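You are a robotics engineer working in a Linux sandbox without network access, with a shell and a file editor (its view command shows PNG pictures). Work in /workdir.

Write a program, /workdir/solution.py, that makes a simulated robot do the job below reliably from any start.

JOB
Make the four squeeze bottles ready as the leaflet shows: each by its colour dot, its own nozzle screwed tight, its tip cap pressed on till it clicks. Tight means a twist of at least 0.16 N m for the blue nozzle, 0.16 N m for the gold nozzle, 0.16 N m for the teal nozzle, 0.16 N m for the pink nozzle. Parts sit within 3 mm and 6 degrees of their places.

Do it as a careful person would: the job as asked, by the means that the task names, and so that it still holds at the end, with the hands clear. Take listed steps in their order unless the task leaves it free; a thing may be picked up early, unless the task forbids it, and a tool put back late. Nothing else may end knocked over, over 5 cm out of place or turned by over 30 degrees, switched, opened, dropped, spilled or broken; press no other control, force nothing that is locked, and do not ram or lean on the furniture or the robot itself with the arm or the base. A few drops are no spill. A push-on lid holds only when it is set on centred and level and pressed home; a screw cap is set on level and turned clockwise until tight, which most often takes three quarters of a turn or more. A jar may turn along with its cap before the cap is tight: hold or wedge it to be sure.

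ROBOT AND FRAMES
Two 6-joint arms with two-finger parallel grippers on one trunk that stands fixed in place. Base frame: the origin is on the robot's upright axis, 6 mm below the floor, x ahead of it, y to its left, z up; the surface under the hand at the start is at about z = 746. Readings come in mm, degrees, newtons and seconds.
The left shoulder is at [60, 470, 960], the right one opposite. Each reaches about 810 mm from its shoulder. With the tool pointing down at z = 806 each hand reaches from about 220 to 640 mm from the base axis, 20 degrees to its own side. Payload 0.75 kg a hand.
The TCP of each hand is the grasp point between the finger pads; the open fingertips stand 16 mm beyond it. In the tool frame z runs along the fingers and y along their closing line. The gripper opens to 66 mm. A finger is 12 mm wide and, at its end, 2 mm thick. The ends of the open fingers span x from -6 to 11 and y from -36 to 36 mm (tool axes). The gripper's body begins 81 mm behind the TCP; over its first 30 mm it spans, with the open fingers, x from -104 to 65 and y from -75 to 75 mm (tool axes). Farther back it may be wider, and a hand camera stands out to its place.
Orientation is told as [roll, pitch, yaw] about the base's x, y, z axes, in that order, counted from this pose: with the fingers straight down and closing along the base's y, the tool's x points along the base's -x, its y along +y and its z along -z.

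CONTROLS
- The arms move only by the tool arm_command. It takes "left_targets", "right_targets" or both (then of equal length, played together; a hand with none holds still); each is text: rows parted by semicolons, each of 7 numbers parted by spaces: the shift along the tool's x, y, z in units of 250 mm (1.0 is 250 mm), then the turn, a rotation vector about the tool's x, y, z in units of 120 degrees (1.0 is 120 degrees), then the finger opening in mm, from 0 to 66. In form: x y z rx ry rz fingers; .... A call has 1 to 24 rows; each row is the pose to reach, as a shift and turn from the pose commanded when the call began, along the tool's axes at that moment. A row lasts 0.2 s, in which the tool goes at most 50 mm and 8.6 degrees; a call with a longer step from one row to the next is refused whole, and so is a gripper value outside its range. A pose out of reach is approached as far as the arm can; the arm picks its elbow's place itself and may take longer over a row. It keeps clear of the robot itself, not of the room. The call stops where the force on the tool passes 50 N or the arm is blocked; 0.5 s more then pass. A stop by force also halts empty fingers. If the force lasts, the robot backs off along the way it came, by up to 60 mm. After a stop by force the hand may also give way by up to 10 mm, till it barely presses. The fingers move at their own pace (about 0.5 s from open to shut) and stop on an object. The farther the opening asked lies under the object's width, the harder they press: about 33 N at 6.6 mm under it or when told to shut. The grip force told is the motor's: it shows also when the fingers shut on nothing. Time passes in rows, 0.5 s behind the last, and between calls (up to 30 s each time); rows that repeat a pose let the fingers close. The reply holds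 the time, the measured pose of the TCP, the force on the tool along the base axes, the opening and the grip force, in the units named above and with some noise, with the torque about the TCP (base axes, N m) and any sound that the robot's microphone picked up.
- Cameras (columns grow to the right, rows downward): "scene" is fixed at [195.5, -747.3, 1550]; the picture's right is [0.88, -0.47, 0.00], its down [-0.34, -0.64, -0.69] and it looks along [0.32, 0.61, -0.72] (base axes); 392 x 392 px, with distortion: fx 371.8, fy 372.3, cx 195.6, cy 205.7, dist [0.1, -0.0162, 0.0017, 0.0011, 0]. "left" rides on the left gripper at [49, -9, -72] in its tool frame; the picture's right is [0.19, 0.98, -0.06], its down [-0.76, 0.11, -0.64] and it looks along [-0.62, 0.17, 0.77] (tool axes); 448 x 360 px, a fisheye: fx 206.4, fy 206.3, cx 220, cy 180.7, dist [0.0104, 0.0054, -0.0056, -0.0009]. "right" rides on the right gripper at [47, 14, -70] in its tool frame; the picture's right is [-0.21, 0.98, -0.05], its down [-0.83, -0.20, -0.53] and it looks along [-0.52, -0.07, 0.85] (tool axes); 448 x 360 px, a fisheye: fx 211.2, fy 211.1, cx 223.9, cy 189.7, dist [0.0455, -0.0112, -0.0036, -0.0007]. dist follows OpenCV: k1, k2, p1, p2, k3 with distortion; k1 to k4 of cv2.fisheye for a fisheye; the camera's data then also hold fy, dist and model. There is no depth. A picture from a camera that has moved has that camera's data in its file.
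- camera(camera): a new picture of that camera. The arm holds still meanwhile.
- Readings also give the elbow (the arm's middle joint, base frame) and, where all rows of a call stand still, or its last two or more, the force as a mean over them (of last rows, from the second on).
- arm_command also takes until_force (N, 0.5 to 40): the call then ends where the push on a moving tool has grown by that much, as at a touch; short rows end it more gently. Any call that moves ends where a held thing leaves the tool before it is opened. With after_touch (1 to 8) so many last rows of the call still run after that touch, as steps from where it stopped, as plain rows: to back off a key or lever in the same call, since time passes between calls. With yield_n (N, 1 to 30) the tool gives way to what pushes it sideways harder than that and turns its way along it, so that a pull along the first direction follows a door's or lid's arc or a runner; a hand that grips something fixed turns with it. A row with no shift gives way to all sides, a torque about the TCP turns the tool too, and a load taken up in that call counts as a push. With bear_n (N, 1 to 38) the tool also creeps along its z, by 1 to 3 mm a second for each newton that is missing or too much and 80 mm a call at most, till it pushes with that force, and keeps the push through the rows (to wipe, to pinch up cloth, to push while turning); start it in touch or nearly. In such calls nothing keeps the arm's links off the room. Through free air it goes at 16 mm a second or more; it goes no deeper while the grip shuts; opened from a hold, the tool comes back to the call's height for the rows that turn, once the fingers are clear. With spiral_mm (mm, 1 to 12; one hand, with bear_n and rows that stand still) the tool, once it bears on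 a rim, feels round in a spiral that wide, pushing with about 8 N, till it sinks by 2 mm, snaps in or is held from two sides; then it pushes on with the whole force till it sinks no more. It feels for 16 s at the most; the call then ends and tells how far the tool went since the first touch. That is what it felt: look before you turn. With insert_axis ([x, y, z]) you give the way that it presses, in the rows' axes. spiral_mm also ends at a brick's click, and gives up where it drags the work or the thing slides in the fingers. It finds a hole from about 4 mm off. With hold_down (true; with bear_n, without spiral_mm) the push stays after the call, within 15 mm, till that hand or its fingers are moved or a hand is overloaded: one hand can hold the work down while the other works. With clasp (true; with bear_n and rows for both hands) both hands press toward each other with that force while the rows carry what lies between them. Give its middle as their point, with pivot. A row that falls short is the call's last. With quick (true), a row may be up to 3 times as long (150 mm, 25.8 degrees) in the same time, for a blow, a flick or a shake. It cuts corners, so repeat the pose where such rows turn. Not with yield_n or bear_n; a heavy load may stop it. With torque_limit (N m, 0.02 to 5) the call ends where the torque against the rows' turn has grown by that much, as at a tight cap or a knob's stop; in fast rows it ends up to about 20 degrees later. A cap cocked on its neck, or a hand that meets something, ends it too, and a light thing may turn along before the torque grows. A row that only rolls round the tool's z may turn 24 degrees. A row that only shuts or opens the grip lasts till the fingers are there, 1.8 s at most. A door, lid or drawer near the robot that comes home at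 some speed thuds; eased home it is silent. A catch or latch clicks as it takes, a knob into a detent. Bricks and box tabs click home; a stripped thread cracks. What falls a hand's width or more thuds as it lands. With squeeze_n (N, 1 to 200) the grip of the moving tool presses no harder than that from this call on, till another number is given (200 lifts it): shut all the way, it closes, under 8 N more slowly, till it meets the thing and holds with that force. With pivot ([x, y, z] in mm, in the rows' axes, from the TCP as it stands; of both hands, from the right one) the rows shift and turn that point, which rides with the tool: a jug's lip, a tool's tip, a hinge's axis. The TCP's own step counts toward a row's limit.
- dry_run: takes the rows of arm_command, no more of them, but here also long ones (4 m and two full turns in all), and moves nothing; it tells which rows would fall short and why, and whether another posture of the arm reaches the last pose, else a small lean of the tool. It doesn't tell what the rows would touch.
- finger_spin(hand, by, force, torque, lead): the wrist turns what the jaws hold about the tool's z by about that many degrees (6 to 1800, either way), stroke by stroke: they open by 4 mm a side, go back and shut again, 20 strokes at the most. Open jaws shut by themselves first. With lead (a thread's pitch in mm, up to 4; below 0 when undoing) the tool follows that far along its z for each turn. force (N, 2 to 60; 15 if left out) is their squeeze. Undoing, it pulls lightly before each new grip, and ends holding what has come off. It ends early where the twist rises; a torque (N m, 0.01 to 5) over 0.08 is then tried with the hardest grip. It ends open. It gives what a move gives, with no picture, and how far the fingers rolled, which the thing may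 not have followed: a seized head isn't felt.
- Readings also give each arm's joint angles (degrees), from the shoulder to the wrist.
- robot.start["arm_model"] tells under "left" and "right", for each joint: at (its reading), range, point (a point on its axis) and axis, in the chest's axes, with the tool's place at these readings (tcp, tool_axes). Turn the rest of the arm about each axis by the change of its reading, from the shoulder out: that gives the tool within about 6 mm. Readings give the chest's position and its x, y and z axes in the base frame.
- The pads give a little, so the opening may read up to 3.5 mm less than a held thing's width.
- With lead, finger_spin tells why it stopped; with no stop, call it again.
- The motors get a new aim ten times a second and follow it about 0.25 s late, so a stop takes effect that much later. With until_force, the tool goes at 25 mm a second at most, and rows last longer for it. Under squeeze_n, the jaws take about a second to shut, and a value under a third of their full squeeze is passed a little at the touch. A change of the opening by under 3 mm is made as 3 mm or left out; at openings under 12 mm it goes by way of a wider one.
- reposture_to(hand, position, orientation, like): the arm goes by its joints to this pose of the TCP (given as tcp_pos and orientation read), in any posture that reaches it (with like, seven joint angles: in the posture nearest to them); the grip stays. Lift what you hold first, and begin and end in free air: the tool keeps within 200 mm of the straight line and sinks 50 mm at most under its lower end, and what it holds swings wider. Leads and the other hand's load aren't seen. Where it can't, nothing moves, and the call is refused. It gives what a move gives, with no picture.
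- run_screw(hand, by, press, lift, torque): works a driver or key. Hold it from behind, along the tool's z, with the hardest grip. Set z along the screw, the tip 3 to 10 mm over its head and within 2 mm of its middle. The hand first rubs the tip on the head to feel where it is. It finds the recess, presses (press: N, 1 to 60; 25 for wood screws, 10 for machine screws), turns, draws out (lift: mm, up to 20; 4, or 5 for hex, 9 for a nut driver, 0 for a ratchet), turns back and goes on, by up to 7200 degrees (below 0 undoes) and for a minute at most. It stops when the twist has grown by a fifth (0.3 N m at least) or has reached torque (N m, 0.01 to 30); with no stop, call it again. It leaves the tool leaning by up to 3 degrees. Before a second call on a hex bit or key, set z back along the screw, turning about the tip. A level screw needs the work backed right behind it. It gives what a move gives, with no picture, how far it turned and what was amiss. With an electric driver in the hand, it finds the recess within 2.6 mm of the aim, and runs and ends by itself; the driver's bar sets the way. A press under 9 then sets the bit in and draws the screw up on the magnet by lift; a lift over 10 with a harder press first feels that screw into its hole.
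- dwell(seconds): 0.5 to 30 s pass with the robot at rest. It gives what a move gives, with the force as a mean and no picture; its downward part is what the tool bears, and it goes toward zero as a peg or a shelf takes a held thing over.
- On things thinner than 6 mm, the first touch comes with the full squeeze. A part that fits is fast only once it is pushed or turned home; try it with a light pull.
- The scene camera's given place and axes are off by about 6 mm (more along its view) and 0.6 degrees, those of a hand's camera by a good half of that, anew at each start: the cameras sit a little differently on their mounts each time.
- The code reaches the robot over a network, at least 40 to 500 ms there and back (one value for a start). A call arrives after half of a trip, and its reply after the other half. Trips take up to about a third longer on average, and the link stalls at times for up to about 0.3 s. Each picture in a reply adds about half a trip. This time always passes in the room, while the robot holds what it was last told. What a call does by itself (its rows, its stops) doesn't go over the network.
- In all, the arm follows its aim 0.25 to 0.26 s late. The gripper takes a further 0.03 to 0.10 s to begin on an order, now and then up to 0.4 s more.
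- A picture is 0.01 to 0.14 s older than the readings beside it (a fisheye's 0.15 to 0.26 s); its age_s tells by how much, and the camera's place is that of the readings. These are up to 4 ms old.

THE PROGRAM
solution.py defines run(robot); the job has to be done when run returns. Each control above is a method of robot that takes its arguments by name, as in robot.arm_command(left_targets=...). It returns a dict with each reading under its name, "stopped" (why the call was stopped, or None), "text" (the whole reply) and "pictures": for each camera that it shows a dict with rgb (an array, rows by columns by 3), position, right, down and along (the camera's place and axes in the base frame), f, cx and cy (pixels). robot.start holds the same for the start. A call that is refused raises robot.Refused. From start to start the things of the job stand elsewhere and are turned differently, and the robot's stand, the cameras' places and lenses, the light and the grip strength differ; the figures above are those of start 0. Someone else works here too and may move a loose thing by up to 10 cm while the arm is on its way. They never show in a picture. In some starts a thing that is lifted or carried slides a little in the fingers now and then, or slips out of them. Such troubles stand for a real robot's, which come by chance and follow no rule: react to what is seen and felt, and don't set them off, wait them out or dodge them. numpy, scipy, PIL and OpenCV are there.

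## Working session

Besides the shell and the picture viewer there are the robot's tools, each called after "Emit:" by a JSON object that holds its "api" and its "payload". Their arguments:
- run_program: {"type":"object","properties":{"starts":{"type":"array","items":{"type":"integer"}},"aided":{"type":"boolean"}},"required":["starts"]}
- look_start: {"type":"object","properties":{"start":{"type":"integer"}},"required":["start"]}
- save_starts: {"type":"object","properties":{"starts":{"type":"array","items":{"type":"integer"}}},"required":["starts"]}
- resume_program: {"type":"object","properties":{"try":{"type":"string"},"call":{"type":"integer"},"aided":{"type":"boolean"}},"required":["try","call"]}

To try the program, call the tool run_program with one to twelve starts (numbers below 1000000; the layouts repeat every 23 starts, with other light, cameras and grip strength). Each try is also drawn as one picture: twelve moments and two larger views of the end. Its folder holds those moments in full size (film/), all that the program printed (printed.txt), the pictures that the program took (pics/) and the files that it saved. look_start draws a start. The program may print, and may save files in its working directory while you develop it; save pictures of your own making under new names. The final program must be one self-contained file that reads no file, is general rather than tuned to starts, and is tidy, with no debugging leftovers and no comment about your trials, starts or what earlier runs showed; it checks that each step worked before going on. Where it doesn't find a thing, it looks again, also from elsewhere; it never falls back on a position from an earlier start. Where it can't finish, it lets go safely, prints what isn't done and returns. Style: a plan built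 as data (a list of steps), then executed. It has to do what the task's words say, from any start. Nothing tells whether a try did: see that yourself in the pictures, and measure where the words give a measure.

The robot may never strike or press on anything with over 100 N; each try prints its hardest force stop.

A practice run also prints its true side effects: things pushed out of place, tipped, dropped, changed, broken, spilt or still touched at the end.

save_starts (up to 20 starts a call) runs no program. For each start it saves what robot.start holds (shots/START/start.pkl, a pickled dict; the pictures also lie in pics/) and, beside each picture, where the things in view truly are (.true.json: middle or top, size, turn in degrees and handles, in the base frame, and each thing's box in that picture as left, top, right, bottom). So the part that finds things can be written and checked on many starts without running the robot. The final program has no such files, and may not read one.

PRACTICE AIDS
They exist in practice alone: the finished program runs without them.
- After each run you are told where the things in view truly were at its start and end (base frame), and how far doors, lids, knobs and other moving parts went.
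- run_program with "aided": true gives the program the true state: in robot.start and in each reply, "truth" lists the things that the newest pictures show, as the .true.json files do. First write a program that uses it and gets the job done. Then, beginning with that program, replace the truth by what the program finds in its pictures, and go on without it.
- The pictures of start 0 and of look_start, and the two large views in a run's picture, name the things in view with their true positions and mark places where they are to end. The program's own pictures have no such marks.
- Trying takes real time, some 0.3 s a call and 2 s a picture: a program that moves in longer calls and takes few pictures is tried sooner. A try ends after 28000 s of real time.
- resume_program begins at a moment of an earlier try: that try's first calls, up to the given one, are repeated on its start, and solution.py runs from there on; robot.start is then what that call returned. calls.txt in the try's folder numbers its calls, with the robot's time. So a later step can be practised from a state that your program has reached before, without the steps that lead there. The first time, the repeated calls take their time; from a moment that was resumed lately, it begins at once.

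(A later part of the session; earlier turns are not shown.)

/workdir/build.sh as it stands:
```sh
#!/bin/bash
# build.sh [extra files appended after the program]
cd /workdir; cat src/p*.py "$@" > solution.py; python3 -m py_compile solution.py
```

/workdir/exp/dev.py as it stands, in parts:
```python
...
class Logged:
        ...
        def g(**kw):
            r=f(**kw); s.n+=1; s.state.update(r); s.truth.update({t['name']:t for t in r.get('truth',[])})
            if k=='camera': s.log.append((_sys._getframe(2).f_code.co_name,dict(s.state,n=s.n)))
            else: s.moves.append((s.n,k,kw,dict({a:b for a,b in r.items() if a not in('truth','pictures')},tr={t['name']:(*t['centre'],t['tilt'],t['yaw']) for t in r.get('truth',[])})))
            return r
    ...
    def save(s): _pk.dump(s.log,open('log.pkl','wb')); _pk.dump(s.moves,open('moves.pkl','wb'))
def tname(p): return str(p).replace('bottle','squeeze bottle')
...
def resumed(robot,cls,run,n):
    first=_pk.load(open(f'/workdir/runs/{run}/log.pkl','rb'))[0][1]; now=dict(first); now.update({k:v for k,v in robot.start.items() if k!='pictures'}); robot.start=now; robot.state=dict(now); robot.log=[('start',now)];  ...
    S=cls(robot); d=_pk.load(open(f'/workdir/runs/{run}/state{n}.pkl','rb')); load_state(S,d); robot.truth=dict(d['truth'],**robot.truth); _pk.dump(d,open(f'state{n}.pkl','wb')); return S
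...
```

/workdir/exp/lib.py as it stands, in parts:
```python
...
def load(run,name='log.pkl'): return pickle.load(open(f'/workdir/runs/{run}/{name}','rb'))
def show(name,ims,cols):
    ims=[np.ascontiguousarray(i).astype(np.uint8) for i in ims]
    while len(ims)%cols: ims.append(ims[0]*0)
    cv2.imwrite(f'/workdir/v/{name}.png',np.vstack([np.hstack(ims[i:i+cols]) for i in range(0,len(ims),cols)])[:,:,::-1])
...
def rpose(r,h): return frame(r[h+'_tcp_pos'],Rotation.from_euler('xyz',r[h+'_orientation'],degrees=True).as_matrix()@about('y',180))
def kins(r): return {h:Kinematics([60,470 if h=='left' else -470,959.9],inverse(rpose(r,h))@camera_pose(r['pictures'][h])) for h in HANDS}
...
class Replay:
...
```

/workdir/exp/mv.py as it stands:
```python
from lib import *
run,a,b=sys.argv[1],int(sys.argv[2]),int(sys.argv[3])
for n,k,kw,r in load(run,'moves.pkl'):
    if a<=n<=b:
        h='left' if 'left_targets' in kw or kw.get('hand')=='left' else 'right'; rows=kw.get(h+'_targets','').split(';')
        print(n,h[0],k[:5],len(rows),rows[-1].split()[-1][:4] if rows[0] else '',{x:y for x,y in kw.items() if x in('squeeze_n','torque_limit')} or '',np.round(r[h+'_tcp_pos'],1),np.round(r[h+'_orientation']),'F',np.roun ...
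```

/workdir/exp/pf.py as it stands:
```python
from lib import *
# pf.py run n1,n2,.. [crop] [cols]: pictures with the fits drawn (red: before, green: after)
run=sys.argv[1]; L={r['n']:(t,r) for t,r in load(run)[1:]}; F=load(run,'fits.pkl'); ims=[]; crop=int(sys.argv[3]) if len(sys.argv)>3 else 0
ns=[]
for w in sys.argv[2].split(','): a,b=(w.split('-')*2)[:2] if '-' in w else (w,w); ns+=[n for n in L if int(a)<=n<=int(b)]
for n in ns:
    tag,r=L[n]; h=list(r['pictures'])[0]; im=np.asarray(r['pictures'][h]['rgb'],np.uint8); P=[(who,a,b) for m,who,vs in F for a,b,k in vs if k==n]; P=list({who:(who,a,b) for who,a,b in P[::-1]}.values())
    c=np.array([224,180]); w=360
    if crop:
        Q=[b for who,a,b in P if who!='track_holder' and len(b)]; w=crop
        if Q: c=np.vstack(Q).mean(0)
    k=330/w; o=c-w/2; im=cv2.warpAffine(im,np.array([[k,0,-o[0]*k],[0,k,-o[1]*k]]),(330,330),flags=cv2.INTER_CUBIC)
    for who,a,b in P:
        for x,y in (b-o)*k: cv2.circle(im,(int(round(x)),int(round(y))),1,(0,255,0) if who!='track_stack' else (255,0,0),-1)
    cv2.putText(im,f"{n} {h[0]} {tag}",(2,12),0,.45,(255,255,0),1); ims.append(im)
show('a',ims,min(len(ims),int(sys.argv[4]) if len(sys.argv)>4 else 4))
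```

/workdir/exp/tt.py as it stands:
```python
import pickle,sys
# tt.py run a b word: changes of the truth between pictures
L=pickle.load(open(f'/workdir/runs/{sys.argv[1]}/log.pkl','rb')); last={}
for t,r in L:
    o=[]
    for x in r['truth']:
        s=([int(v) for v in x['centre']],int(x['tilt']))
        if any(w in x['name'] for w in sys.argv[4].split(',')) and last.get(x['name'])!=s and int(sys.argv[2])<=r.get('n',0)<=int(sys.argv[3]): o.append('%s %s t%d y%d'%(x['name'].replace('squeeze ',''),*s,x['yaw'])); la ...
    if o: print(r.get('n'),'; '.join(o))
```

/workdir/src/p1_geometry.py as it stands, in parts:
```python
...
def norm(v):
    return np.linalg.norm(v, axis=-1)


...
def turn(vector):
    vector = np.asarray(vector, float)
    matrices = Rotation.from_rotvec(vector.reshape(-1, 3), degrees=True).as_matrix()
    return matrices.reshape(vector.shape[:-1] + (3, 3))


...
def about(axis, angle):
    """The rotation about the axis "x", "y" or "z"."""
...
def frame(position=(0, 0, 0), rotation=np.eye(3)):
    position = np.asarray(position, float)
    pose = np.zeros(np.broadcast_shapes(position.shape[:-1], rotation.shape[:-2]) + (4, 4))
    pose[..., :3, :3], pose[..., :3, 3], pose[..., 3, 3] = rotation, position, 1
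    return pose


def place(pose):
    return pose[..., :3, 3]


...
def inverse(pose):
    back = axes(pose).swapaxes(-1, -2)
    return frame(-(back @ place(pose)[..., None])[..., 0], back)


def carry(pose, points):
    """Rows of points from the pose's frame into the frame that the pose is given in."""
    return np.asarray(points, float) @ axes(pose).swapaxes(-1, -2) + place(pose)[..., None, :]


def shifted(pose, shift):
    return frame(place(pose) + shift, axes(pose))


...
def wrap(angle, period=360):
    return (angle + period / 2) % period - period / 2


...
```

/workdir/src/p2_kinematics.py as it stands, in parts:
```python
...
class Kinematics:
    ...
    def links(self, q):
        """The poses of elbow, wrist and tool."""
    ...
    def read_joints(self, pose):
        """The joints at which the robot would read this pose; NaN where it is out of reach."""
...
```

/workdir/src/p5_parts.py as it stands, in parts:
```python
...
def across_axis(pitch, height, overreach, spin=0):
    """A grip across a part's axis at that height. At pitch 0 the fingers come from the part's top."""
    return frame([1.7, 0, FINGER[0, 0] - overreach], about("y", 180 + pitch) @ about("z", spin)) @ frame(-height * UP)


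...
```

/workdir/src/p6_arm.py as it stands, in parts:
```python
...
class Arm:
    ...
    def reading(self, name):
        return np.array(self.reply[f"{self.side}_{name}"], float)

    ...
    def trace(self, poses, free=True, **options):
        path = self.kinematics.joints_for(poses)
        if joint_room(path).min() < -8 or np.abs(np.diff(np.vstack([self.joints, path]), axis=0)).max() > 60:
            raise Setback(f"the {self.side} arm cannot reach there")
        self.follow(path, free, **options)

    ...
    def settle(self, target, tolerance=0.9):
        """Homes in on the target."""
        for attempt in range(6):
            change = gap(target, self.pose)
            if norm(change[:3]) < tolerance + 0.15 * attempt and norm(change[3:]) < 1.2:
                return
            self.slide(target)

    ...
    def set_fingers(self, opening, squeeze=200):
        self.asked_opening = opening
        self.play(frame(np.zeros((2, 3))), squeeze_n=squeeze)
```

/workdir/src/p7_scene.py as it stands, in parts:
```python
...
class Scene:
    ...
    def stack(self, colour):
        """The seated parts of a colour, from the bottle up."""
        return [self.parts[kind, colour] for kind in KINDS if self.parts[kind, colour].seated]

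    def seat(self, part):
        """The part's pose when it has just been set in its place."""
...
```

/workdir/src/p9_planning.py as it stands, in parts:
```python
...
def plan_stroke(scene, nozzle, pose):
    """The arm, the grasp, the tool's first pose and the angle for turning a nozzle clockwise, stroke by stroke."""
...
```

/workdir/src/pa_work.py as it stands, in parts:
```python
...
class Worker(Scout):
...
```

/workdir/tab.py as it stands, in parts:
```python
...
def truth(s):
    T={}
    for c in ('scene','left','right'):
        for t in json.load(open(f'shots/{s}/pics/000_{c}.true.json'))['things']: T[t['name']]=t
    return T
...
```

Emit:
{"api": "resume_program", "payload": {"try": "033_start3", "call": 323, "aided": true}}

```text
start 3: the program ran to its end; ended at 660 s after 11 calls; force stops 0; side effects: the hand isn't clear of sq nozzle pink; picture: runs/035_start3/film.png
truly, at the start (base frame, mm): squeeze bottle holder middle [579.0, -78.0, 766.0], turned 54.0 degrees; blue squeeze bottle middle [662.0, 145.0, 803.0], turned 145.0 degrees; gold squeeze bottle middle [590.0, 325.0, 803.0], turned -117.0 degrees; teal squeeze bottle middle [428.0, 199.0, 803.0], turned 102.0 degrees; pink squeeze bottle middle [514.0, 183.0, 803.0], turned -111.0 degrees; blue nozzle middle [570.0, -472.0, 776.0], turned 134.0 degrees; gold nozzle middle [621.0, -242.0, 769.0], turned 10.0 degrees; teal nozzle middle [639.0, -310.0, 769.0], turned -142.0 degrees; pink nozzle middle [534.0, -304.0, 769.0], turned 47.0 degrees; blue tip cap middle [365.0, -363.0, 761.0], turned -72.0 degrees; gold tip cap middle [383.0, -416.0, 761.0], turned -148.0 degrees; teal tip cap middle [336.0, -221.0, 752.0], turned -30.0 degrees; pink tip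 cap middle [410.0, -376.0, 765.0], turned -54.0 degrees; nozzle board middle [503.0, -364.0, 750.0], turned -95.0 degrees; bottle board middle [576.0, 228.0, 750.0], turned -101.0 degrees
truly, at the end (base frame, mm): squeeze bottle holder middle [578.0, -78.0, 766.0], turned 55.0 degrees; blue squeeze bottle middle [515.0, -154.0, 807.0], turned 145.0 degrees; gold squeeze bottle middle [552.0, -101.0, 807.0], turned 145.0 degrees; teal squeeze bottle middle [591.0, -48.0, 807.0], turned 55.0 degrees; pink squeeze bottle middle [629.0, 6.0, 807.0], turned -35.0 degrees; blue nozzle middle [570.0, -472.0, 776.0], turned 134.0 degrees; gold nozzle middle [621.0, -244.0, 769.0], turned -75.0 degrees; teal nozzle middle [641.0, -311.0, 769.0], turned -55.0 degrees; pink nozzle middle [629.0, 6.0, 869.0], turned -147.0 degrees; blue tip cap middle [365.0, -365.0, 761.0], turned -76.0 degrees; gold tip cap middle [382.0, -416.0, 761.0], turned -151.0 degrees; teal tip cap middle [336.0, -221.0, 752.0], turned -30.0 degrees; pink tip cap middle [410.0, -376.0, 765.0], turned -54.0 degrees; bottle rack leaflet middle [803.0, -92.0, 878.0], turned -95.0 degrees; bottle board middle [576.0, 228.0, 750.0], turned -101.0 degrees; nozzle board middle [503.0, -364.0, 750.0], turned -95.0 degrees
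[613.6, 14.3, 865.4] 32.8 0.1 [([591.0, -48.0, 807.0], 0), ([629.0, 8.0, 808.0], 1), ([629.0, 9.0, 870.0], 1)]
[612.4, 14.7, 863.8] 37.7 0.0 [([591.0, -48.0, 807.0], 0), ([629.0, 6.0, 807.0], 0), ([629.0, 6.0, 869.0], 0)]
[613.0, 14.5, 864.7] 42.9 0.0 [([591.0, -48.0, 807.0], 0), ([629.0, 6.0, 807.0], 0), ([629.0, 6.0, 869.0], 0)]
[613.0, 14.5, 864.7] 51.9 0.1 [([591.0, -48.0, 807.0], 0), ([629.0, 6.0, 807.0], 0), ([629.0, 6.0, 869.0], 0)]
[612.8, 14.6, 864.4] 65.8 0.0 [([591.0, -48.0, 807.0], 0), ([629.0, 6.0, 807.0], 0), ([629.0, 6.0, 869.0], 0)]
```

View /workdir/runs/035_start3/m.png

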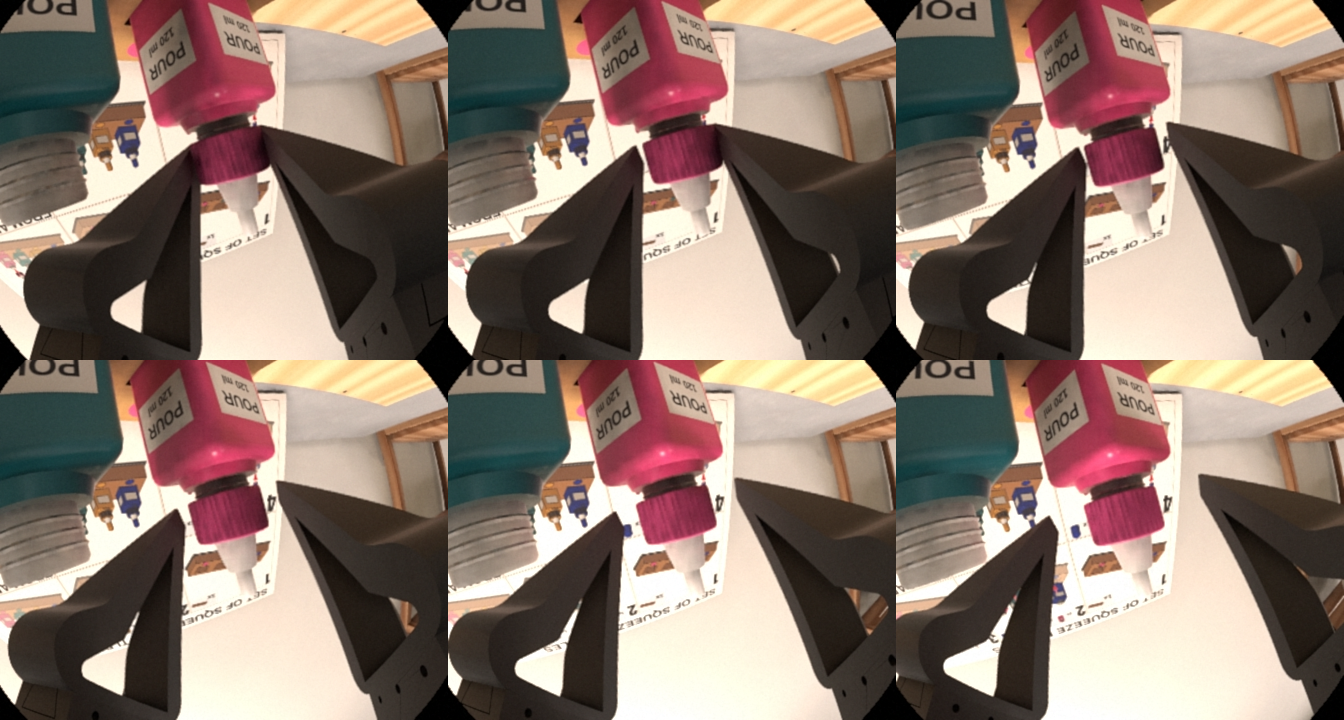

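```bash
cd /workdir; python3 exp/mv.py 033_start2 449 467; python3 exp/tt.py 033_start2 390 508 "teal n,teal sq"; cat > solution.py <<'EOF'
import pickle,numpy as np,cv2
def run(robot):
    M={m[0]:m for m in pickle.load(open('/workdir/runs/033_start2/moves.pkl','rb'))}
    def p(r): print(r['right_grip_width'],r['right_finger_force'],r['right_ft_torque'][2],[(t['centre'][2],t['tilt'],t['yaw']) for t in r['truth'] if t['name'] in('teal nozzle','teal squeeze bottle')],bool(r['stopped']))
    for n in range(455,478):
        r=getattr(robot,M[n][1])(**M[n][2])
        if 'torque_limit' in M[n][2] or 'squeeze_n' in M[n][2]: p(r)
    cv2.imwrite('m.png',np.asarray(robot.camera(camera='right')['pictures']['right']['rgb'],np.uint8)[:,:,::-1])
EOF
```

```text
449 r arm_c 2 43.3 {'squeeze_n': 200} [461.5 -34.7 847.5] [ -0. -18.  -9.] F [-1. -1. -1.] w 43.3 0.1  
450 r arm_c 17 43.3  [464.  -36.6 850.7] [  1. -21. 110.] F [-14. -11.   0.] w 43.3 0.0  
451 r arm_c 2 43.3  [465.2 -36.1 850. ] [  0. -21. 110.] F [-1. -1.  2.] w 43.3 0.1  
452 r arm_c 2 43.3  [466.  -36.3 850.8] [  0. -21. 110.] F [ 8.  7. -3.] w 43.3 0.0  
453 r arm_c 2 0.00 {'squeeze_n': 16} [466.  -36.3 850.9] [  0. -21. 110.] F [ 7.  6. -0.] w 28.5 14.4  
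454 r arm_c 1 0.00  [466.  -36.3 851. ] [  0. -21. 110.] F [11.  8. -1.] w 28.5 14.7  
455 r arm_c 19 0.00 {'torque_limit': 0.08} [464.5 -35.4 850.6] [  0. -21.  88.] F [-6. -4. -0.] w 28.5 15.2 stopped in row 5 (right hand): the torque grew by the amount asked; the commanded pose is now the measured one 
456 r arm_c 2 43.3 {'squeeze_n': 200} [464.3 -35.3 850.7] [  0. -21.  88.] F [ 0.  0. -1.] w 43.7 0.1  
457 r repos 1   [463.8 -36.1 846.7] [  0. -20.  88.] F [3. 2. 3.] w 43.7 0.0  
458 r arm_c 5 43.3  [464.3 -34.9 852.2] [  0. -21. 110.] F [-14. -11.  -0.] w 43.7 0.0  
459 r arm_c 2 43.3  [466.1 -36.  852.5] [  0. -21. 110.] F [11. 10. -2.] w 43.7 0.1  
460 r arm_c 2 0.00 {'squeeze_n': 25} [466.3 -36.  853. ] [  0. -21. 111.] F [2. 2. 0.] w 28.1 23.3  
461 r arm_c 1 0.00  [466.3 -36.1 853. ] [  0. -21. 111.] F [14. 12.  0.] w 28.1 22.9  
462 r arm_c 15 0.00 {'torque_limit': 0.22} [465.4 -35.2 852.3] [  0. -21.  82.] F [12. 10.  0.] w 28.1 24.3  
463 r arm_c 2 43.3 {'squeeze_n': 200} [465.1 -35.6 853. ] [  0. -21.  81.] F [10.  8. -2.] w 43.3 0.0  
464 r arm_c 5 43.3  [465.  -36.4 852.2] [  0. -21. 110.] F [-14. -11.  -0.] w 43.3 0.1  
465 r arm_c 2 0.00 {'squeeze_n': 16} [465.4 -36.9 851.7] [  0. -21. 110.] F [-14. -11.  -0.] w 28.5 13.7  
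466 r arm_c 1 0.00  [465.9 -36.8 851.5] [  0. -21. 110.] F [15. 12.  0.] w 28.5 13.9  
467 r arm_c 19 0.00 {'torque_limit': 0.08} [464.3 -36.2 849.5] [  0. -20.  38.] F [8. 9. 4.] w 28.5 15.4 stopped in row 14 (right hand): the torque grew by the amount asked; the commanded pose is now the measured one 
393 teal bottle [465, -33, 792] t0 y89; teal nozzle [465, -33, 854] t0 y-170
506 teal nozzle [465, -33, 849] t0 y-125
```

Emit:
{"api": "resume_program", "payload": {"try": "033_start2", "call": 454, "aided": true}}

```text
start 2: the program ran to its end; ended at 856 s after 24 calls; force stops 0; side effects: sq nozzle teal is still touched; picture: runs/036_start2/film.png
truly, at the start (base frame, mm): squeeze bottle holder middle [471.0, -66.0, 752.0], turned 88.0 degrees; blue squeeze bottle middle [416.0, 250.0, 789.0], turned 100.0 degrees; gold squeeze bottle middle [322.0, 274.0, 789.0], turned 86.0 degrees; teal squeeze bottle middle [394.0, 49.0, 752.0], turned 174.0 degrees; pink squeeze bottle middle [517.0, 144.0, 789.0], turned -53.0 degrees; blue nozzle middle [630.0, -478.0, 747.0], turned 62.0 degrees; gold nozzle middle [643.0, -283.0, 755.0], turned 153.0 degrees; teal nozzle middle [652.0, -339.0, 755.0], turned -167.0 degrees; pink nozzle middle [547.0, -326.0, 755.0], turned -63.0 degrees; blue tip cap middle [247.0, -252.0, 739.0], turned -57.0 degrees; gold tip cap middle [467.0, -427.0, 747.0], turned 62.0 degrees; teal tip cap middle [391.0, -251.0, 747.0], turned -50.0 degrees; pink tip cap middle [250.0, -328.0, 739.0], turned 138.0 degrees; bottle board middle [452.0, 241.0, 736.0], turned -89.0 degrees; nozzle board middle [530.0, -351.0, 736.0], turned -86.0 degrees
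truly, at the end (base frame, mm): squeeze bottle holder middle [472.0, -66.0, 752.0], turned 88.0 degrees; blue squeeze bottle middle [460.0, -164.0, 792.0], turned -92.0 degrees; gold squeeze bottle middle [464.0, -98.0, 792.0], turned -2.0 degrees; teal squeeze bottle middle [465.0, -33.0, 792.0], turned 86.0 degrees; pink squeeze bottle middle [467.0, 31.0, 792.0], turned -92.0 degrees; blue nozzle middle [630.0, -478.0, 747.0], turned 62.0 degrees; gold nozzle middle [633.0, -279.0, 752.0], turned 171.0 degrees; teal nozzle middle [465.0, -33.0, 849.0], turned -125.0 degrees; pink nozzle middle [545.0, -325.0, 755.0], turned -138.0 degrees; blue tip cap middle [247.0, -252.0, 739.0], turned -57.0 degrees; gold tip cap middle [465.0, -428.0, 747.0], turned -118.0 degrees; teal tip cap middle [391.0, -252.0, 747.0], turned -50.0 degrees; pink tip cap middle [250.0, -328.0, 739.0], turned 138.0 degrees; bottle board middle [452.0, 241.0, 736.0], turned -89.0 degrees; bottle rack leaflet middle [790.0, -80.0, 870.0], turned -89.0 degrees; nozzle board middle [528.0, -350.0, 736.0], turned -85.0 degrees
28.5 15.0 -0.05 [(793.0, 1, 91.0), (850.0, 1, -120.0)] True
43.3 0.1 0.02 [(792.0, 0, 89.0), (849.0, 0, -122.0)] False
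28.1 22.9 0.03 [(792.0, 0, 90.0), (849.0, 0, -122.0)] False
28.1 23.5 0.28 [(792.0, 0, 86.0), (849.0, 0, -125.0)] False
43.3 0.1 -0.01 [(792.0, 0, 86.0), (849.0, 0, -125.0)] False
28.5 13.3 -0.07 [(792.0, 0, 86.0), (849.0, 0, -125.0)] False
28.5 14.7 -0.06 [(793.0, 1, 89.0), (849.0, 1, -122.0)] True
43.3 0.1 0.01 [(792.0, 0, 89.0), (849.0, 0, -122.0)] False
28.1 22.1 0.02 [(792.0, 1, 89.0), (849.0, 1, -122.0)] False
28.1 22.7 0.22 [(792.0, 0, 86.0), (849.0, 0, -125.0)] False
```

```bash
cd /workdir && cat > exp/xr.py <<'EOF'
def run(robot):
    robot=Logged(robot); S=resumed(robot,Worker,*FROM)
    for a in S.arms: a.aim=None
    try: body(robot,S,S.scene)
    except Exception: print(_tb.format_exc()[-400:])
    robot.save()
EOF
cat > exp/e4.py <<'EOF'
FROM=('033_start2',396)
def body(robot,S,sc):
    a=S.arms[1]; p=sc.parts[Nozzle,'teal']; a.set_fingers(36); a.set_fingers(44)
    home=shifted(sc.seat(p),-6*UP); arm,g,tool,span=plan_stroke(sc,p,home); P=tool@g.grip; t=robot.truth
    def st(h,sq,lim,step=2,sweep=24,pitch=round(wrap(np.degrees(np.arctan2(g.grip[0,2],g.grip[2,2]))-180)),over=6):
        G=across_axis(pitch,h,over); arc=lambda an:P@frame(rotation=about('z',np.negative(an)))@inverse(G)
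        a.settle(arc(0)); a.set_fingers(0,sq); w=a.opening; y=t['teal nozzle']['yaw']-t['teal squeeze bottle']['yaw']
        a.trace(arc(np.arange(step,sweep+1,step)),False,torque_limit=lim)
        print(pitch,h,sq,'|',w,a.reading('finger_force'),bool(a.reply['stopped']),round(gap(a.pose,arc(0))[5]),a.reading('ft_torque')[2],wrap(t['teal nozzle']['yaw']-t['teal squeeze bottle']['yaw']-y),t['teal squeeze bottle']['yaw'],t['squeeze bottle holder']['yaw'])
        a.set_fingers(35); a.set_fingers(44)
    st(7,25,.22); st(7,200,.22); st(5,25,.22); st(5,200,.22); st(3,25,.22); st(3,200,.22); st(1,25,.22); st(1,200,.22)
EOF
./build.sh exp/dev.py exp/xr.py exp/e4.py
```

```text
(no output)
```

Emit:
{"api": "resume_program", "payload": {"try": "033_start2", "call": 454, "aided": true}}

```text
start 2: the program ran to its end; ended at 910 s after 66 calls; force stops 0; side effects: the hand isn't clear of sq bottle teal; picture: runs/037_start2/film.png
truly, at the start (base frame, mm): squeeze bottle holder middle [471.0, -66.0, 752.0], turned 88.0 degrees; blue squeeze bottle middle [416.0, 250.0, 789.0], turned 100.0 degrees; gold squeeze bottle middle [322.0, 274.0, 789.0], turned 86.0 degrees; teal squeeze bottle middle [394.0, 49.0, 752.0], turned 174.0 degrees; pink squeeze bottle middle [517.0, 144.0, 789.0], turned -53.0 degrees; blue nozzle middle [630.0, -478.0, 747.0], turned 62.0 degrees; gold nozzle middle [643.0, -283.0, 755.0], turned 153.0 degrees; teal nozzle middle [652.0, -339.0, 755.0], turned -167.0 degrees; pink nozzle middle [547.0, -326.0, 755.0], turned -63.0 degrees; blue tip cap middle [247.0, -252.0, 739.0], turned -57.0 degrees; gold tip cap middle [467.0, -427.0, 747.0], turned 62.0 degrees; teal tip cap middle [391.0, -251.0, 747.0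], turned -50.0 degrees; pink tip cap middle [250.0, -328.0, 739.0], turned 138.0 degrees; bottle board middle [452.0, 241.0, 736.0], turned -89.0 degrees; nozzle board middle [530.0, -351.0, 736.0], turned -86.0 degrees
truly, at the end (base frame, mm): squeeze bottle holder middle [472.0, -66.0, 752.0], turned 88.0 degrees; blue squeeze bottle middle [460.0, -164.0, 792.0], turned -92.0 degrees; gold squeeze bottle middle [464.0, -98.0, 792.0], turned -2.0 degrees; teal squeeze bottle middle [465.0, -33.0, 792.0], turned 86.0 degrees; pink squeeze bottle middle [467.0, 31.0, 792.0], turned -92.0 degrees; blue nozzle middle [630.0, -478.0, 747.0], turned 62.0 degrees; gold nozzle middle [633.0, -279.0, 752.0], turned 171.0 degrees; teal nozzle middle [465.0, -33.0, 849.0], turned -125.0 degrees; pink nozzle middle [545.0, -325.0, 755.0], turned -138.0 degrees; gold tip cap middle [465.0, -428.0, 747.0], turned -118.0 degrees; bottle board middle [452.0, 241.0, 736.0], turned -89.0 degrees; bottle rack leaflet middle [790.0, -80.0, 870.0], turned -89.0 degrees; nozzle board middle [528.0, -350.0, 736.0], turned -85.0 degrees
20 7 25 | 28.1 23.3 False -23 0.28 -1.0 86.0 88.0
20 7 200 | 28.1 30.1 False -23 0.4 -1.0 86.0 88.0
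20 5 25 | 28.1 23.2 False -23 0.37 -1.0 86.0 88.0
20 5 200 | 28.1 29.0 True -11 -0.09 0.0 86.0 88.0
20 3 25 | 28.1 22.0 True -11 -0.03 0.0 86.0 88.0
20 3 200 | 27.8 29.9 True -10 -0.04 0.0 86.0 88.0
20 1 25 | 28.1 21.7 True -12 -0.06 0.0 86.0 88.0
20 1 200 | 27.8 30.0 True -9 -0.09 0.0 86.0 88.0
```

```bash
cd /workdir; cat > exp/t21.py <<'EOF'
from lib import *
from scipy.optimize import least_squares
def series(run):
    L=load(run); K=kins(L[0][1]); st=dict(L[0][1]); cmd={h:None for h in HANDS}; out={h:[] for h in HANDS}
    for n,k,kw,r in load(run,'moves.pkl'):
        h='left' if 'left_targets' in kw or kw.get('hand')=='left' else 'right'; q0=K[h].read_joints(rpose(st,h)); st.update(r); q1=K[h].read_joints(rpose(st,h))
        if k=='reposture_to': cmd[h]=frame(kw['position'],Rotation.from_euler('xyz',kw['orientation'],degrees=True).as_matrix()@about('y',180)); continue
        x=np.array([x.split() for x in kw[h+'_targets'].split(';')],float)
        if cmd[h] is not None:
            T=cmd[h]@frame(250*x[:,:3],turn(120*x[:,3:6])); A=K[h].read_joints(np.concatenate([[cmd[h]],T])); cmd[h]=T[-1]
            if not r['stopped'] and 'squeeze_n' not in kw and 'torque_limit' not in kw: out[h].append((n,q0,q1,A,x[-1,6]))
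        if r['stopped']: cmd[h]=None
    return K,out
if __name__=='__main__':
  for run in sys.argv[1:]:
    K,out=series(run)
    for h in HANDS:
        D=[d for d in out[h] if d[4]>0 and len(d[3])>2]; q0,q1=np.array([d[1] for d in D]),np.array([d[2] for d in D]); A=np.array([d[3][-1] for d in D]); last=np.array([d[3][-1]-d[3][-2] for d in D]); nrow=np.array([len(d[3]) for d in D])
        el,wr,tl=K[h].links(q1); lev=norm((place(wr)+60*tl[:,:3,2]-K[h].shoulder)[:,:2])/500; s=run[-2:]+h[0]
        for j in (0,1,2):
            w=np.sign(last[:,j]); ok=(np.abs(last[:,j])>.06)&(np.abs(q1-q0)[:,j]>.1); y=(q1-A)[ok,j]; l=lev[ok]-.8; X=np.c_[np.ones(ok.sum()),l,-w[ok],-w[ok]*l]
            f=least_squares(lambda p:X@p-y,np.zeros(4),loss='soft_l1',f_scale=.1); s+=' | %s %.2f %.2f'%(f.x.round(2),1.48*np.median(np.abs(f.fun)),np.percentile(np.abs(f.fun),95))
        print(s,ok.sum())
EOF
cd exp && python3 t21.py 033_start{0,1,2,3,4,6} 028_start5
```

```text
t0l | [-0.02  0.06  0.2  -0.23] 0.10 0.20 | [1.11 1.26 0.84 1.22] 0.15 0.36 | [ 0.61 -0.74  0.47 -0.84] 0.21 0.48 31
t0r | [ 0.01 -0.04  0.2   0.08] 0.09 0.16 | [1.19 1.33 1.03 1.01] 0.27 0.50 | [0.24 0.58 0.42 0.41] 0.45 0.78 72
t1l | [ 0.02  0.04  0.18 -0.28] 0.04 0.12 | [1.11 1.4  1.   0.73] 0.11 0.45 | [0.36 0.52 0.42 0.12] 0.21 0.72 59
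t1r | [ 0.2  -0.62  0.01  0.52] 0.03 0.10 | [1.12 1.57 0.93 1.14] 0.08 0.19 | [ 0.26  0.5   0.46 -0.56] 0.14 0.36 9
t2l | [ 0.12 -0.43  0.26 -0.35] 0.05 0.23 | [1.2  1.29 1.2  0.6 ] 0.15 0.28 | [0.17 0.66 0.42 0.39] 0.28 0.49 21
t2r | [0.02 0.02 0.04 0.3 ] 0.09 0.23 | [1.21 1.19 0.9  0.97] 0.17 0.58 | [ 0.29  0.24  0.5  -0.32] 0.25 0.80 73
t3l | [ 0.05 -0.28  0.41 -0.81] 0.12 0.27 | [1.22 1.64 1.09 0.87] 0.14 0.34 | [ 0.16  0.27  0.34 -0.08] 0.22 0.52 38
t3r | [-0.04  0.18  0.24 -0.3 ] 0.09 0.25 | [1.15 1.83 0.96 0.94] 0.14 0.32 | [ 0.28 -0.38  0.47 -0.13] 0.20 0.42 27
t4l | [ 0.06 -0.14  0.1   0.2 ] 0.05 0.13 | [1.16 1.46 0.96 0.89] 0.14 0.35 | [0.21 0.56 0.32 0.09] 0.31 0.69 93
t4r | [ 0.12 -0.27  0.08  0.18] 0.07 0.21 | [1.12 1.51 1.02 0.78] 0.11 0.54 | [ 0.37 -0.03  0.41 -0.33] 0.10 0.29 15
t6l | [-0.04  0.21  0.13  0.43] 0.09 0.11 | [1.16 1.7  1.02 0.72] 0.16 0.38 | [ 0.33  0.21  0.43 -0.06] 0.21 0.85 38
t6r | [ 0.02 -0.18  0.2  -0.19] 0.10 0.26 | [1.21 1.54 1.15 0.73] 0.19 0.45 | [ 0.21 -0.13  0.38  0.36] 0.39 0.81 71Traceback (most recent call last):
  File "/workdir/exp/t21.py", line 19, in <module>
    el,wr,tl=K[h].links(q1); lev=norm((place(wr)+60*tl[:,:3,2]-K[h].shoulder)[:,:2])/500; s=run[-2:]+h[0]
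             ~~~~~~~~~~^^^^
  File "/workdir/src/p2_kinematics.py", line 26, in links
    waist = about("z", q[..., 0])
                       ~^^^^^^^^
IndexError: index 0 is out of bounds for axis 0 with size 0
```

```bash
cd /workdir && cat > exp/t22.py <<'EOF'
from t21 import *
D=[]
for i,run in enumerate(sys.argv[1:]):
    K,out=series(run)
    for k,h in enumerate(HANDS): D+=[d+(2*i+k,) for d in out[h] if d[4]>0 and np.isfinite(d[3]).all()]
Kk=K['left']; q0,q1=np.array([d[1] for d in D]),np.array([d[2] for d in D]); G=np.array([d[5] for d in D]); nr=np.array([len(d[3]) for d in D])
A=np.array([np.vstack([d[3][:1]]*(25-len(d[3]))+[d[3]]) for d in D])
def levers(q,pt):
    el,wr,tl=Kk.links(q); P={'elbow':place(el),'wrist':place(wr),'hand':carry(tl,[[0,0,-100]])[:,0],'side':carry(tl,[[-100,0,-100]])[:,0]}[pt]
    H=[(Kk.shoulder,el[:,:3,1]),(place(el),el[:,:3,1]),(place(wr),wr[:,:3,2]),(place(wr),wr[:,:3,1]),(place(wr),tl[:,:3,2])]
    return np.stack([0*q[:,0]]+[np.cross(P-at,ax)[:,2]/1000 for at,ax in H],-1)
Lw,Lh=levers(q1,'wrist'),levers(q1,'hand'); Le=levers(q1,'elbow')
for j in range(6):
    def model(p):
        load=Lh[:,j]+(p[3]*Lw[:,j]+p[4]*Le[:,j] if j in(1,2) else 0); sag=p[0]*load; db=p[1]+p[2]*np.abs(load); q=q0[:,j]
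        for r in range(1,25): q=np.clip(q,A[:,r,j]+sag-db,A[:,r,j]+sag+db)
        return np.r_[q-q1[:,j],.01*p]
    f=least_squares(model,[1,.2,1,0,0],loss='soft_l1',f_scale=.15); r=f.fun[:-5]; m=lambda x:1.48*np.median(np.abs(x))
    print(j,f.x.round(2),'sd %.2f p95 %.2f'%(m(r),np.percentile(np.abs(r),95)),'short %.2f long %.2f'%(m(r[nr<5]),m(r[nr>9])),'bend<55 %.2f >70 %.2f'%(m(r[q1[:,2]<55]),m(r[q1[:,2]>70])),np.array([np.median(r[G==g]) for g in np.unique(G)]).round(2))
EOF
cd exp && python3 t22.py 033_start{0,1,2,3,4,6}
```

```text
0 [-0.    0.22 -0.    0.    0.  ] sd 0.08 p95 0.24 short 0.04 long 0.10 bend<55 0.07 >70 0.10 [ 0.01  0.01  0.01 -0.   -0.02  0.02 -0.   -0.01  0.01 -0.01 -0.02  0.02]
1 [1.04 1.21 0.15 1.44 1.04] sd 0.35 p95 0.78 short 0.15 long 0.42 bend<55 0.30 >70 0.40 [ 0.09  0.03 -0.01  0.07  0.06  0.   -0.07 -0.06  0.01  0.   -0.08 -0.01]
2 [ 0.82  0.63 -0.24  0.3   0.  ] sd 0.32 p95 0.91 short 0.24 long 0.33 bend<55 0.51 >70 0.24 [-0.14 -0.05 -0.1   0.01 -0.02 -0.02  0.21  0.   -0.01  0.05 -0.02  0.06]
3 [4.66 0.17 1.16 0.   0.  ] sd 0.18 p95 0.50 short 0.17 long 0.18 bend<55 0.15 >70 0.20 [ 0.01 -0.   -0.03 -0.04  0.01 -0.01  0.   -0.01 -0.01 -0.04  0.01 -0.01]
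4 [2.52 0.26 0.71 0.   0.  ] sd 0.24 p95 0.55 short 0.25 long 0.22 bend<55 0.31 >70 0.21 [ 0.05 -0.01  0.05  0.05  0.03  0.01 -0.08 -0.02  0.01 -0.05 -0.02 -0.04]
5 [-0.    0.22 -0.    0.    0.  ] sd 0.22 p95 0.61 short 0.23 long 0.22 bend<55 0.19 >70 0.26 [-0.03 -0.04  0.01  0.05 -0.03 -0.04  0.04  0.02 -0.05  0.    0.02  0.01]
```

```bash
cd /workdir && cat > exp/t23.py <<'EOF'
exec(open('t22.py').read().split('for j in range(6)')[0])
def scatter(x,y,xr,yr,c,title):
    im=np.full((300,400,3),255,np.uint8); X=lambda v:int((v-xr[0])/(xr[1]-xr[0])*399); Y=lambda v:int(299-(v-yr[0])/(yr[1]-yr[0])*299)
    for v in range(-4,5): cv2.line(im,(0,Y(v)),(399,Y(v)),(200,)*3); cv2.line(im,(X(v),0),(X(v),299),(200,)*3)
    for a,b,k in zip(np.clip(x,*xr),y,c): cv2.circle(im,(X(a),Y(b)),1,(255,0,0) if k else (0,0,255),-1)
    cv2.putText(im,title,(3,12),0,.4,(0,0,0)); return im
el,wr,tl=Kk.links(q1); lev=norm((place(wr)+60*tl[:,:3,2]-Kk.shoulder)[:,:2])/500; lag=q1-A[:,-1]; last=A[:,-1]-A[:,-2]; ims=[]
ims.append(scatter(last[:,1],(lag[:,1]-1.47*lev)/(.3+.88*lev),(-2,2),(-2,2),nr>9,'shoulder norm lag vs last'))
ims.append(scatter(lev,lag[:,1],(0,1.4),(-1,4),nr>9,'shoulder lag vs lev'))
for j in (0,2,3,4): ims.append(scatter(last[:,j],lag[:,j],(-2,2),(-1.5,1.5),nr>9,f'j{j} lag vs last'))
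show('a',ims,3)
EOF
cd exp && python3 t23.py 033_start{0,1,2,3,4,6}
```

```text
(no output)
```

View /workdir/v/a.png

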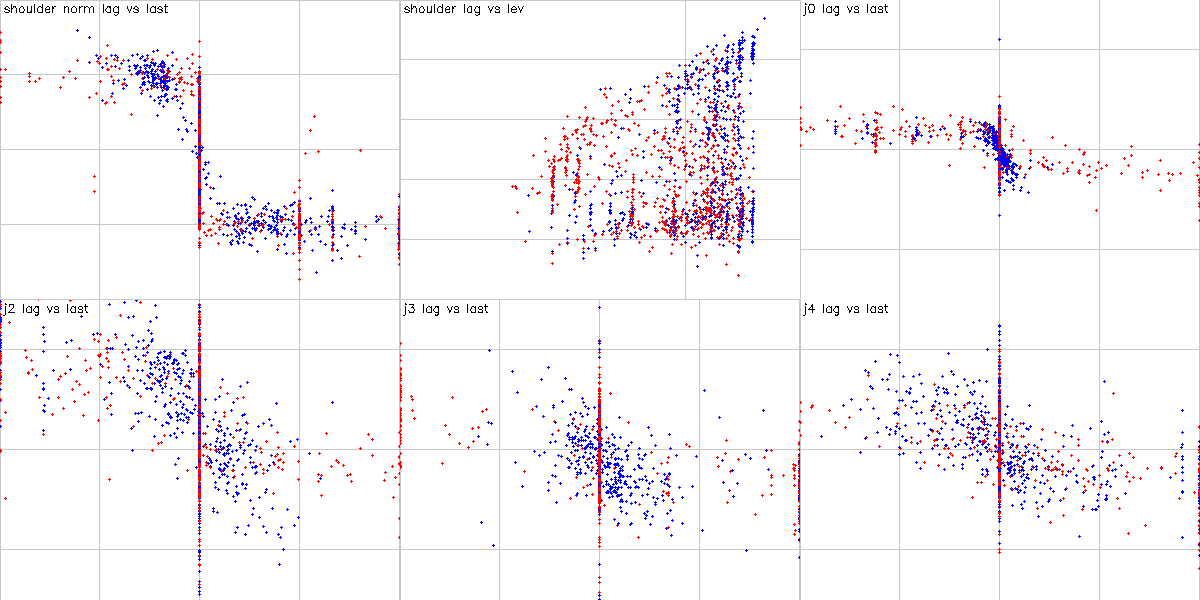

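```bash
cd /workdir && cat > exp/t23.py <<'EOF'
exec(open('t22.py').read().split('for j in range(6)')[0])
el,wr,tl=Kk.links(q1); lag=q1-A[:,-1]; last=A[:,-1]-A[:,-2]
for d in (20,40,60,100):
    mass=place(wr)+d*tl[:,:3,2]
    H=[(Kk.shoulder,el[:,:3,1],500),(place(el),el[:,:3,1],300),(place(wr),wr[:,:3,2],d),(place(wr),wr[:,:3,1],d)]
    load=np.stack([0*q1[:,0]]+[np.cross(mass-at,ax)[:,2]/l for at,ax,l in H]+[0*q1[:,0]],-1); s=str(d)
    for j in range(6):
        w=np.sign(last[:,j]); ok=(np.abs(last[:,j])>.12)&(np.abs(q1-q0)[:,j]>.1); y=lag[ok,j]; l=load[ok,j]; X=np.c_[l,-w[ok],-w[ok]*abs(l)]
        f=least_squares(lambda p:np.r_[X@p-y,.01*p],np.zeros(3),loss='soft_l1',f_scale=.1); s+=' | %s %.2f'%(f.x.round(2),1.48*np.median(np.abs(f.fun)))
    print(s)
EOF
cd exp && python3 t23.py 033_start{0,1,2,3,4,6}; python3 pf.py 033_start6 339,343,484,489,650,655 170 3
```

```text
20 | [0.   0.18 0.  ] 0.09 | [1.49 0.38 0.83] 0.18 | [0.39 0.33 0.1 ] 0.30 | [ 0.49  0.2  -0.03] 0.23 | [0.13 0.23 0.  ] 0.25 | [0.   0.21 0.  ] 0.27
40 | [0.   0.18 0.  ] 0.09 | [1.47 0.37 0.82] 0.19 | [0.38 0.33 0.1 ] 0.29 | [ 0.49  0.2  -0.03] 0.23 | [0.13 0.23 0.  ] 0.25 | [0.   0.21 0.  ] 0.27
60 | [0.   0.18 0.  ] 0.09 | [1.46 0.36 0.82] 0.19 | [0.37 0.34 0.1 ] 0.29 | [ 0.49  0.2  -0.03] 0.23 | [0.13 0.23 0.  ] 0.25 | [0.   0.21 0.  ] 0.27
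100 | [0.   0.18 0.  ] 0.09 | [1.42 0.36 0.8 ] 0.19 | [0.36 0.35 0.08] 0.30 | [ 0.49  0.2  -0.03] 0.23 | [0.13 0.23 0.  ] 0.25 | [0.   0.21 0.  ] 0.27
```

View /workdir/v/a.png

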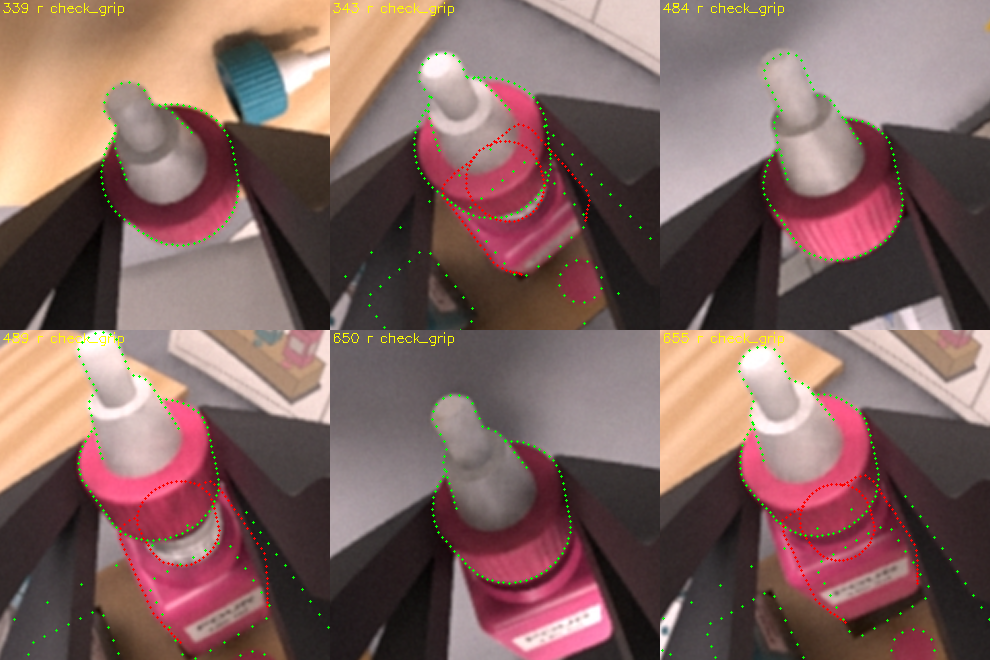

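```bash
cd /workdir && cat > exp/t24.py <<'EOF'
import lib,io,contextlib,copy
from lib import *
# replays runs with the present source and keeps the inputs of check_grip and of failed searches
for run in sys.argv[1:]:
    R=Replay(run); G=[]; F=[]; cg=Worker.check_grip; se=Scene.search
    def cg2(s,arm):
        g=arm.grip.copy(); p=arm.load; v=cg(s,arm); t={x['name']:x for x in R.R[R.n][1]['truth']}; tt=t.get(tname(p)); h=t.get('squeeze bottle holder') or R.truth['squeeze bottle holder']
        off=place(s.scene.holder.pose)-h['centre']-[0,0,20*p.scale]
        G.append(dict(n=R.n,hand=arm.side,kind=KINDS.index(type(p)),colour=p.colour,scale=p.scale,grip=g,after=arm.grip.copy(),who=sys._getframe(1).f_code.co_name,errors=arm.kinematics.errors,true=tt and carry(inverse(v.tool),[tt['centre']+off])[0])); return v
    def se2(s,part,views,*a):
        was=part.pose; r=se(s,part,views,*a)
        if not r and sys._getframe(1).f_code.co_name=='inspect': F.append((R.n,str(part),len(views),was))
        return r
    Worker.check_grip=cg2; Scene.search=se2
    try:
        with contextlib.redirect_stdout(io.StringIO()): lib.run(R)
    except End as e: print(run,e.args,len(G),[f[:3] for f in F])
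    Worker.check_grip=cg; Scene.search=se; pickle.dump(G,open(f'/workdir/runs/{run}/grips.pkl','wb'))
EOF
cd exp && (python3 t24.py 033_start{0,1,2} & python3 t24.py 033_start{3,4,6}; wait)
```

```text
033_start0 (548, 'arm_command') 19 []
033_start1 (415, 'arm_command') 12 []
033_start2 (509, 'arm_command') 17 []
033_start3 (730, 'arm_command') 22 [(694, 'teal nozzle', 0)]
033_start4 (563, 'arm_command') 12 [(281, 'pink nozzle', 3), (342, 'pink nozzle', 3)]
033_start6 (1223, 'arm_command') 54 [(121, 'pink bottle', 3), (315, 'pink nozzle', 3), (901, 'teal nozzle', 3)]
```

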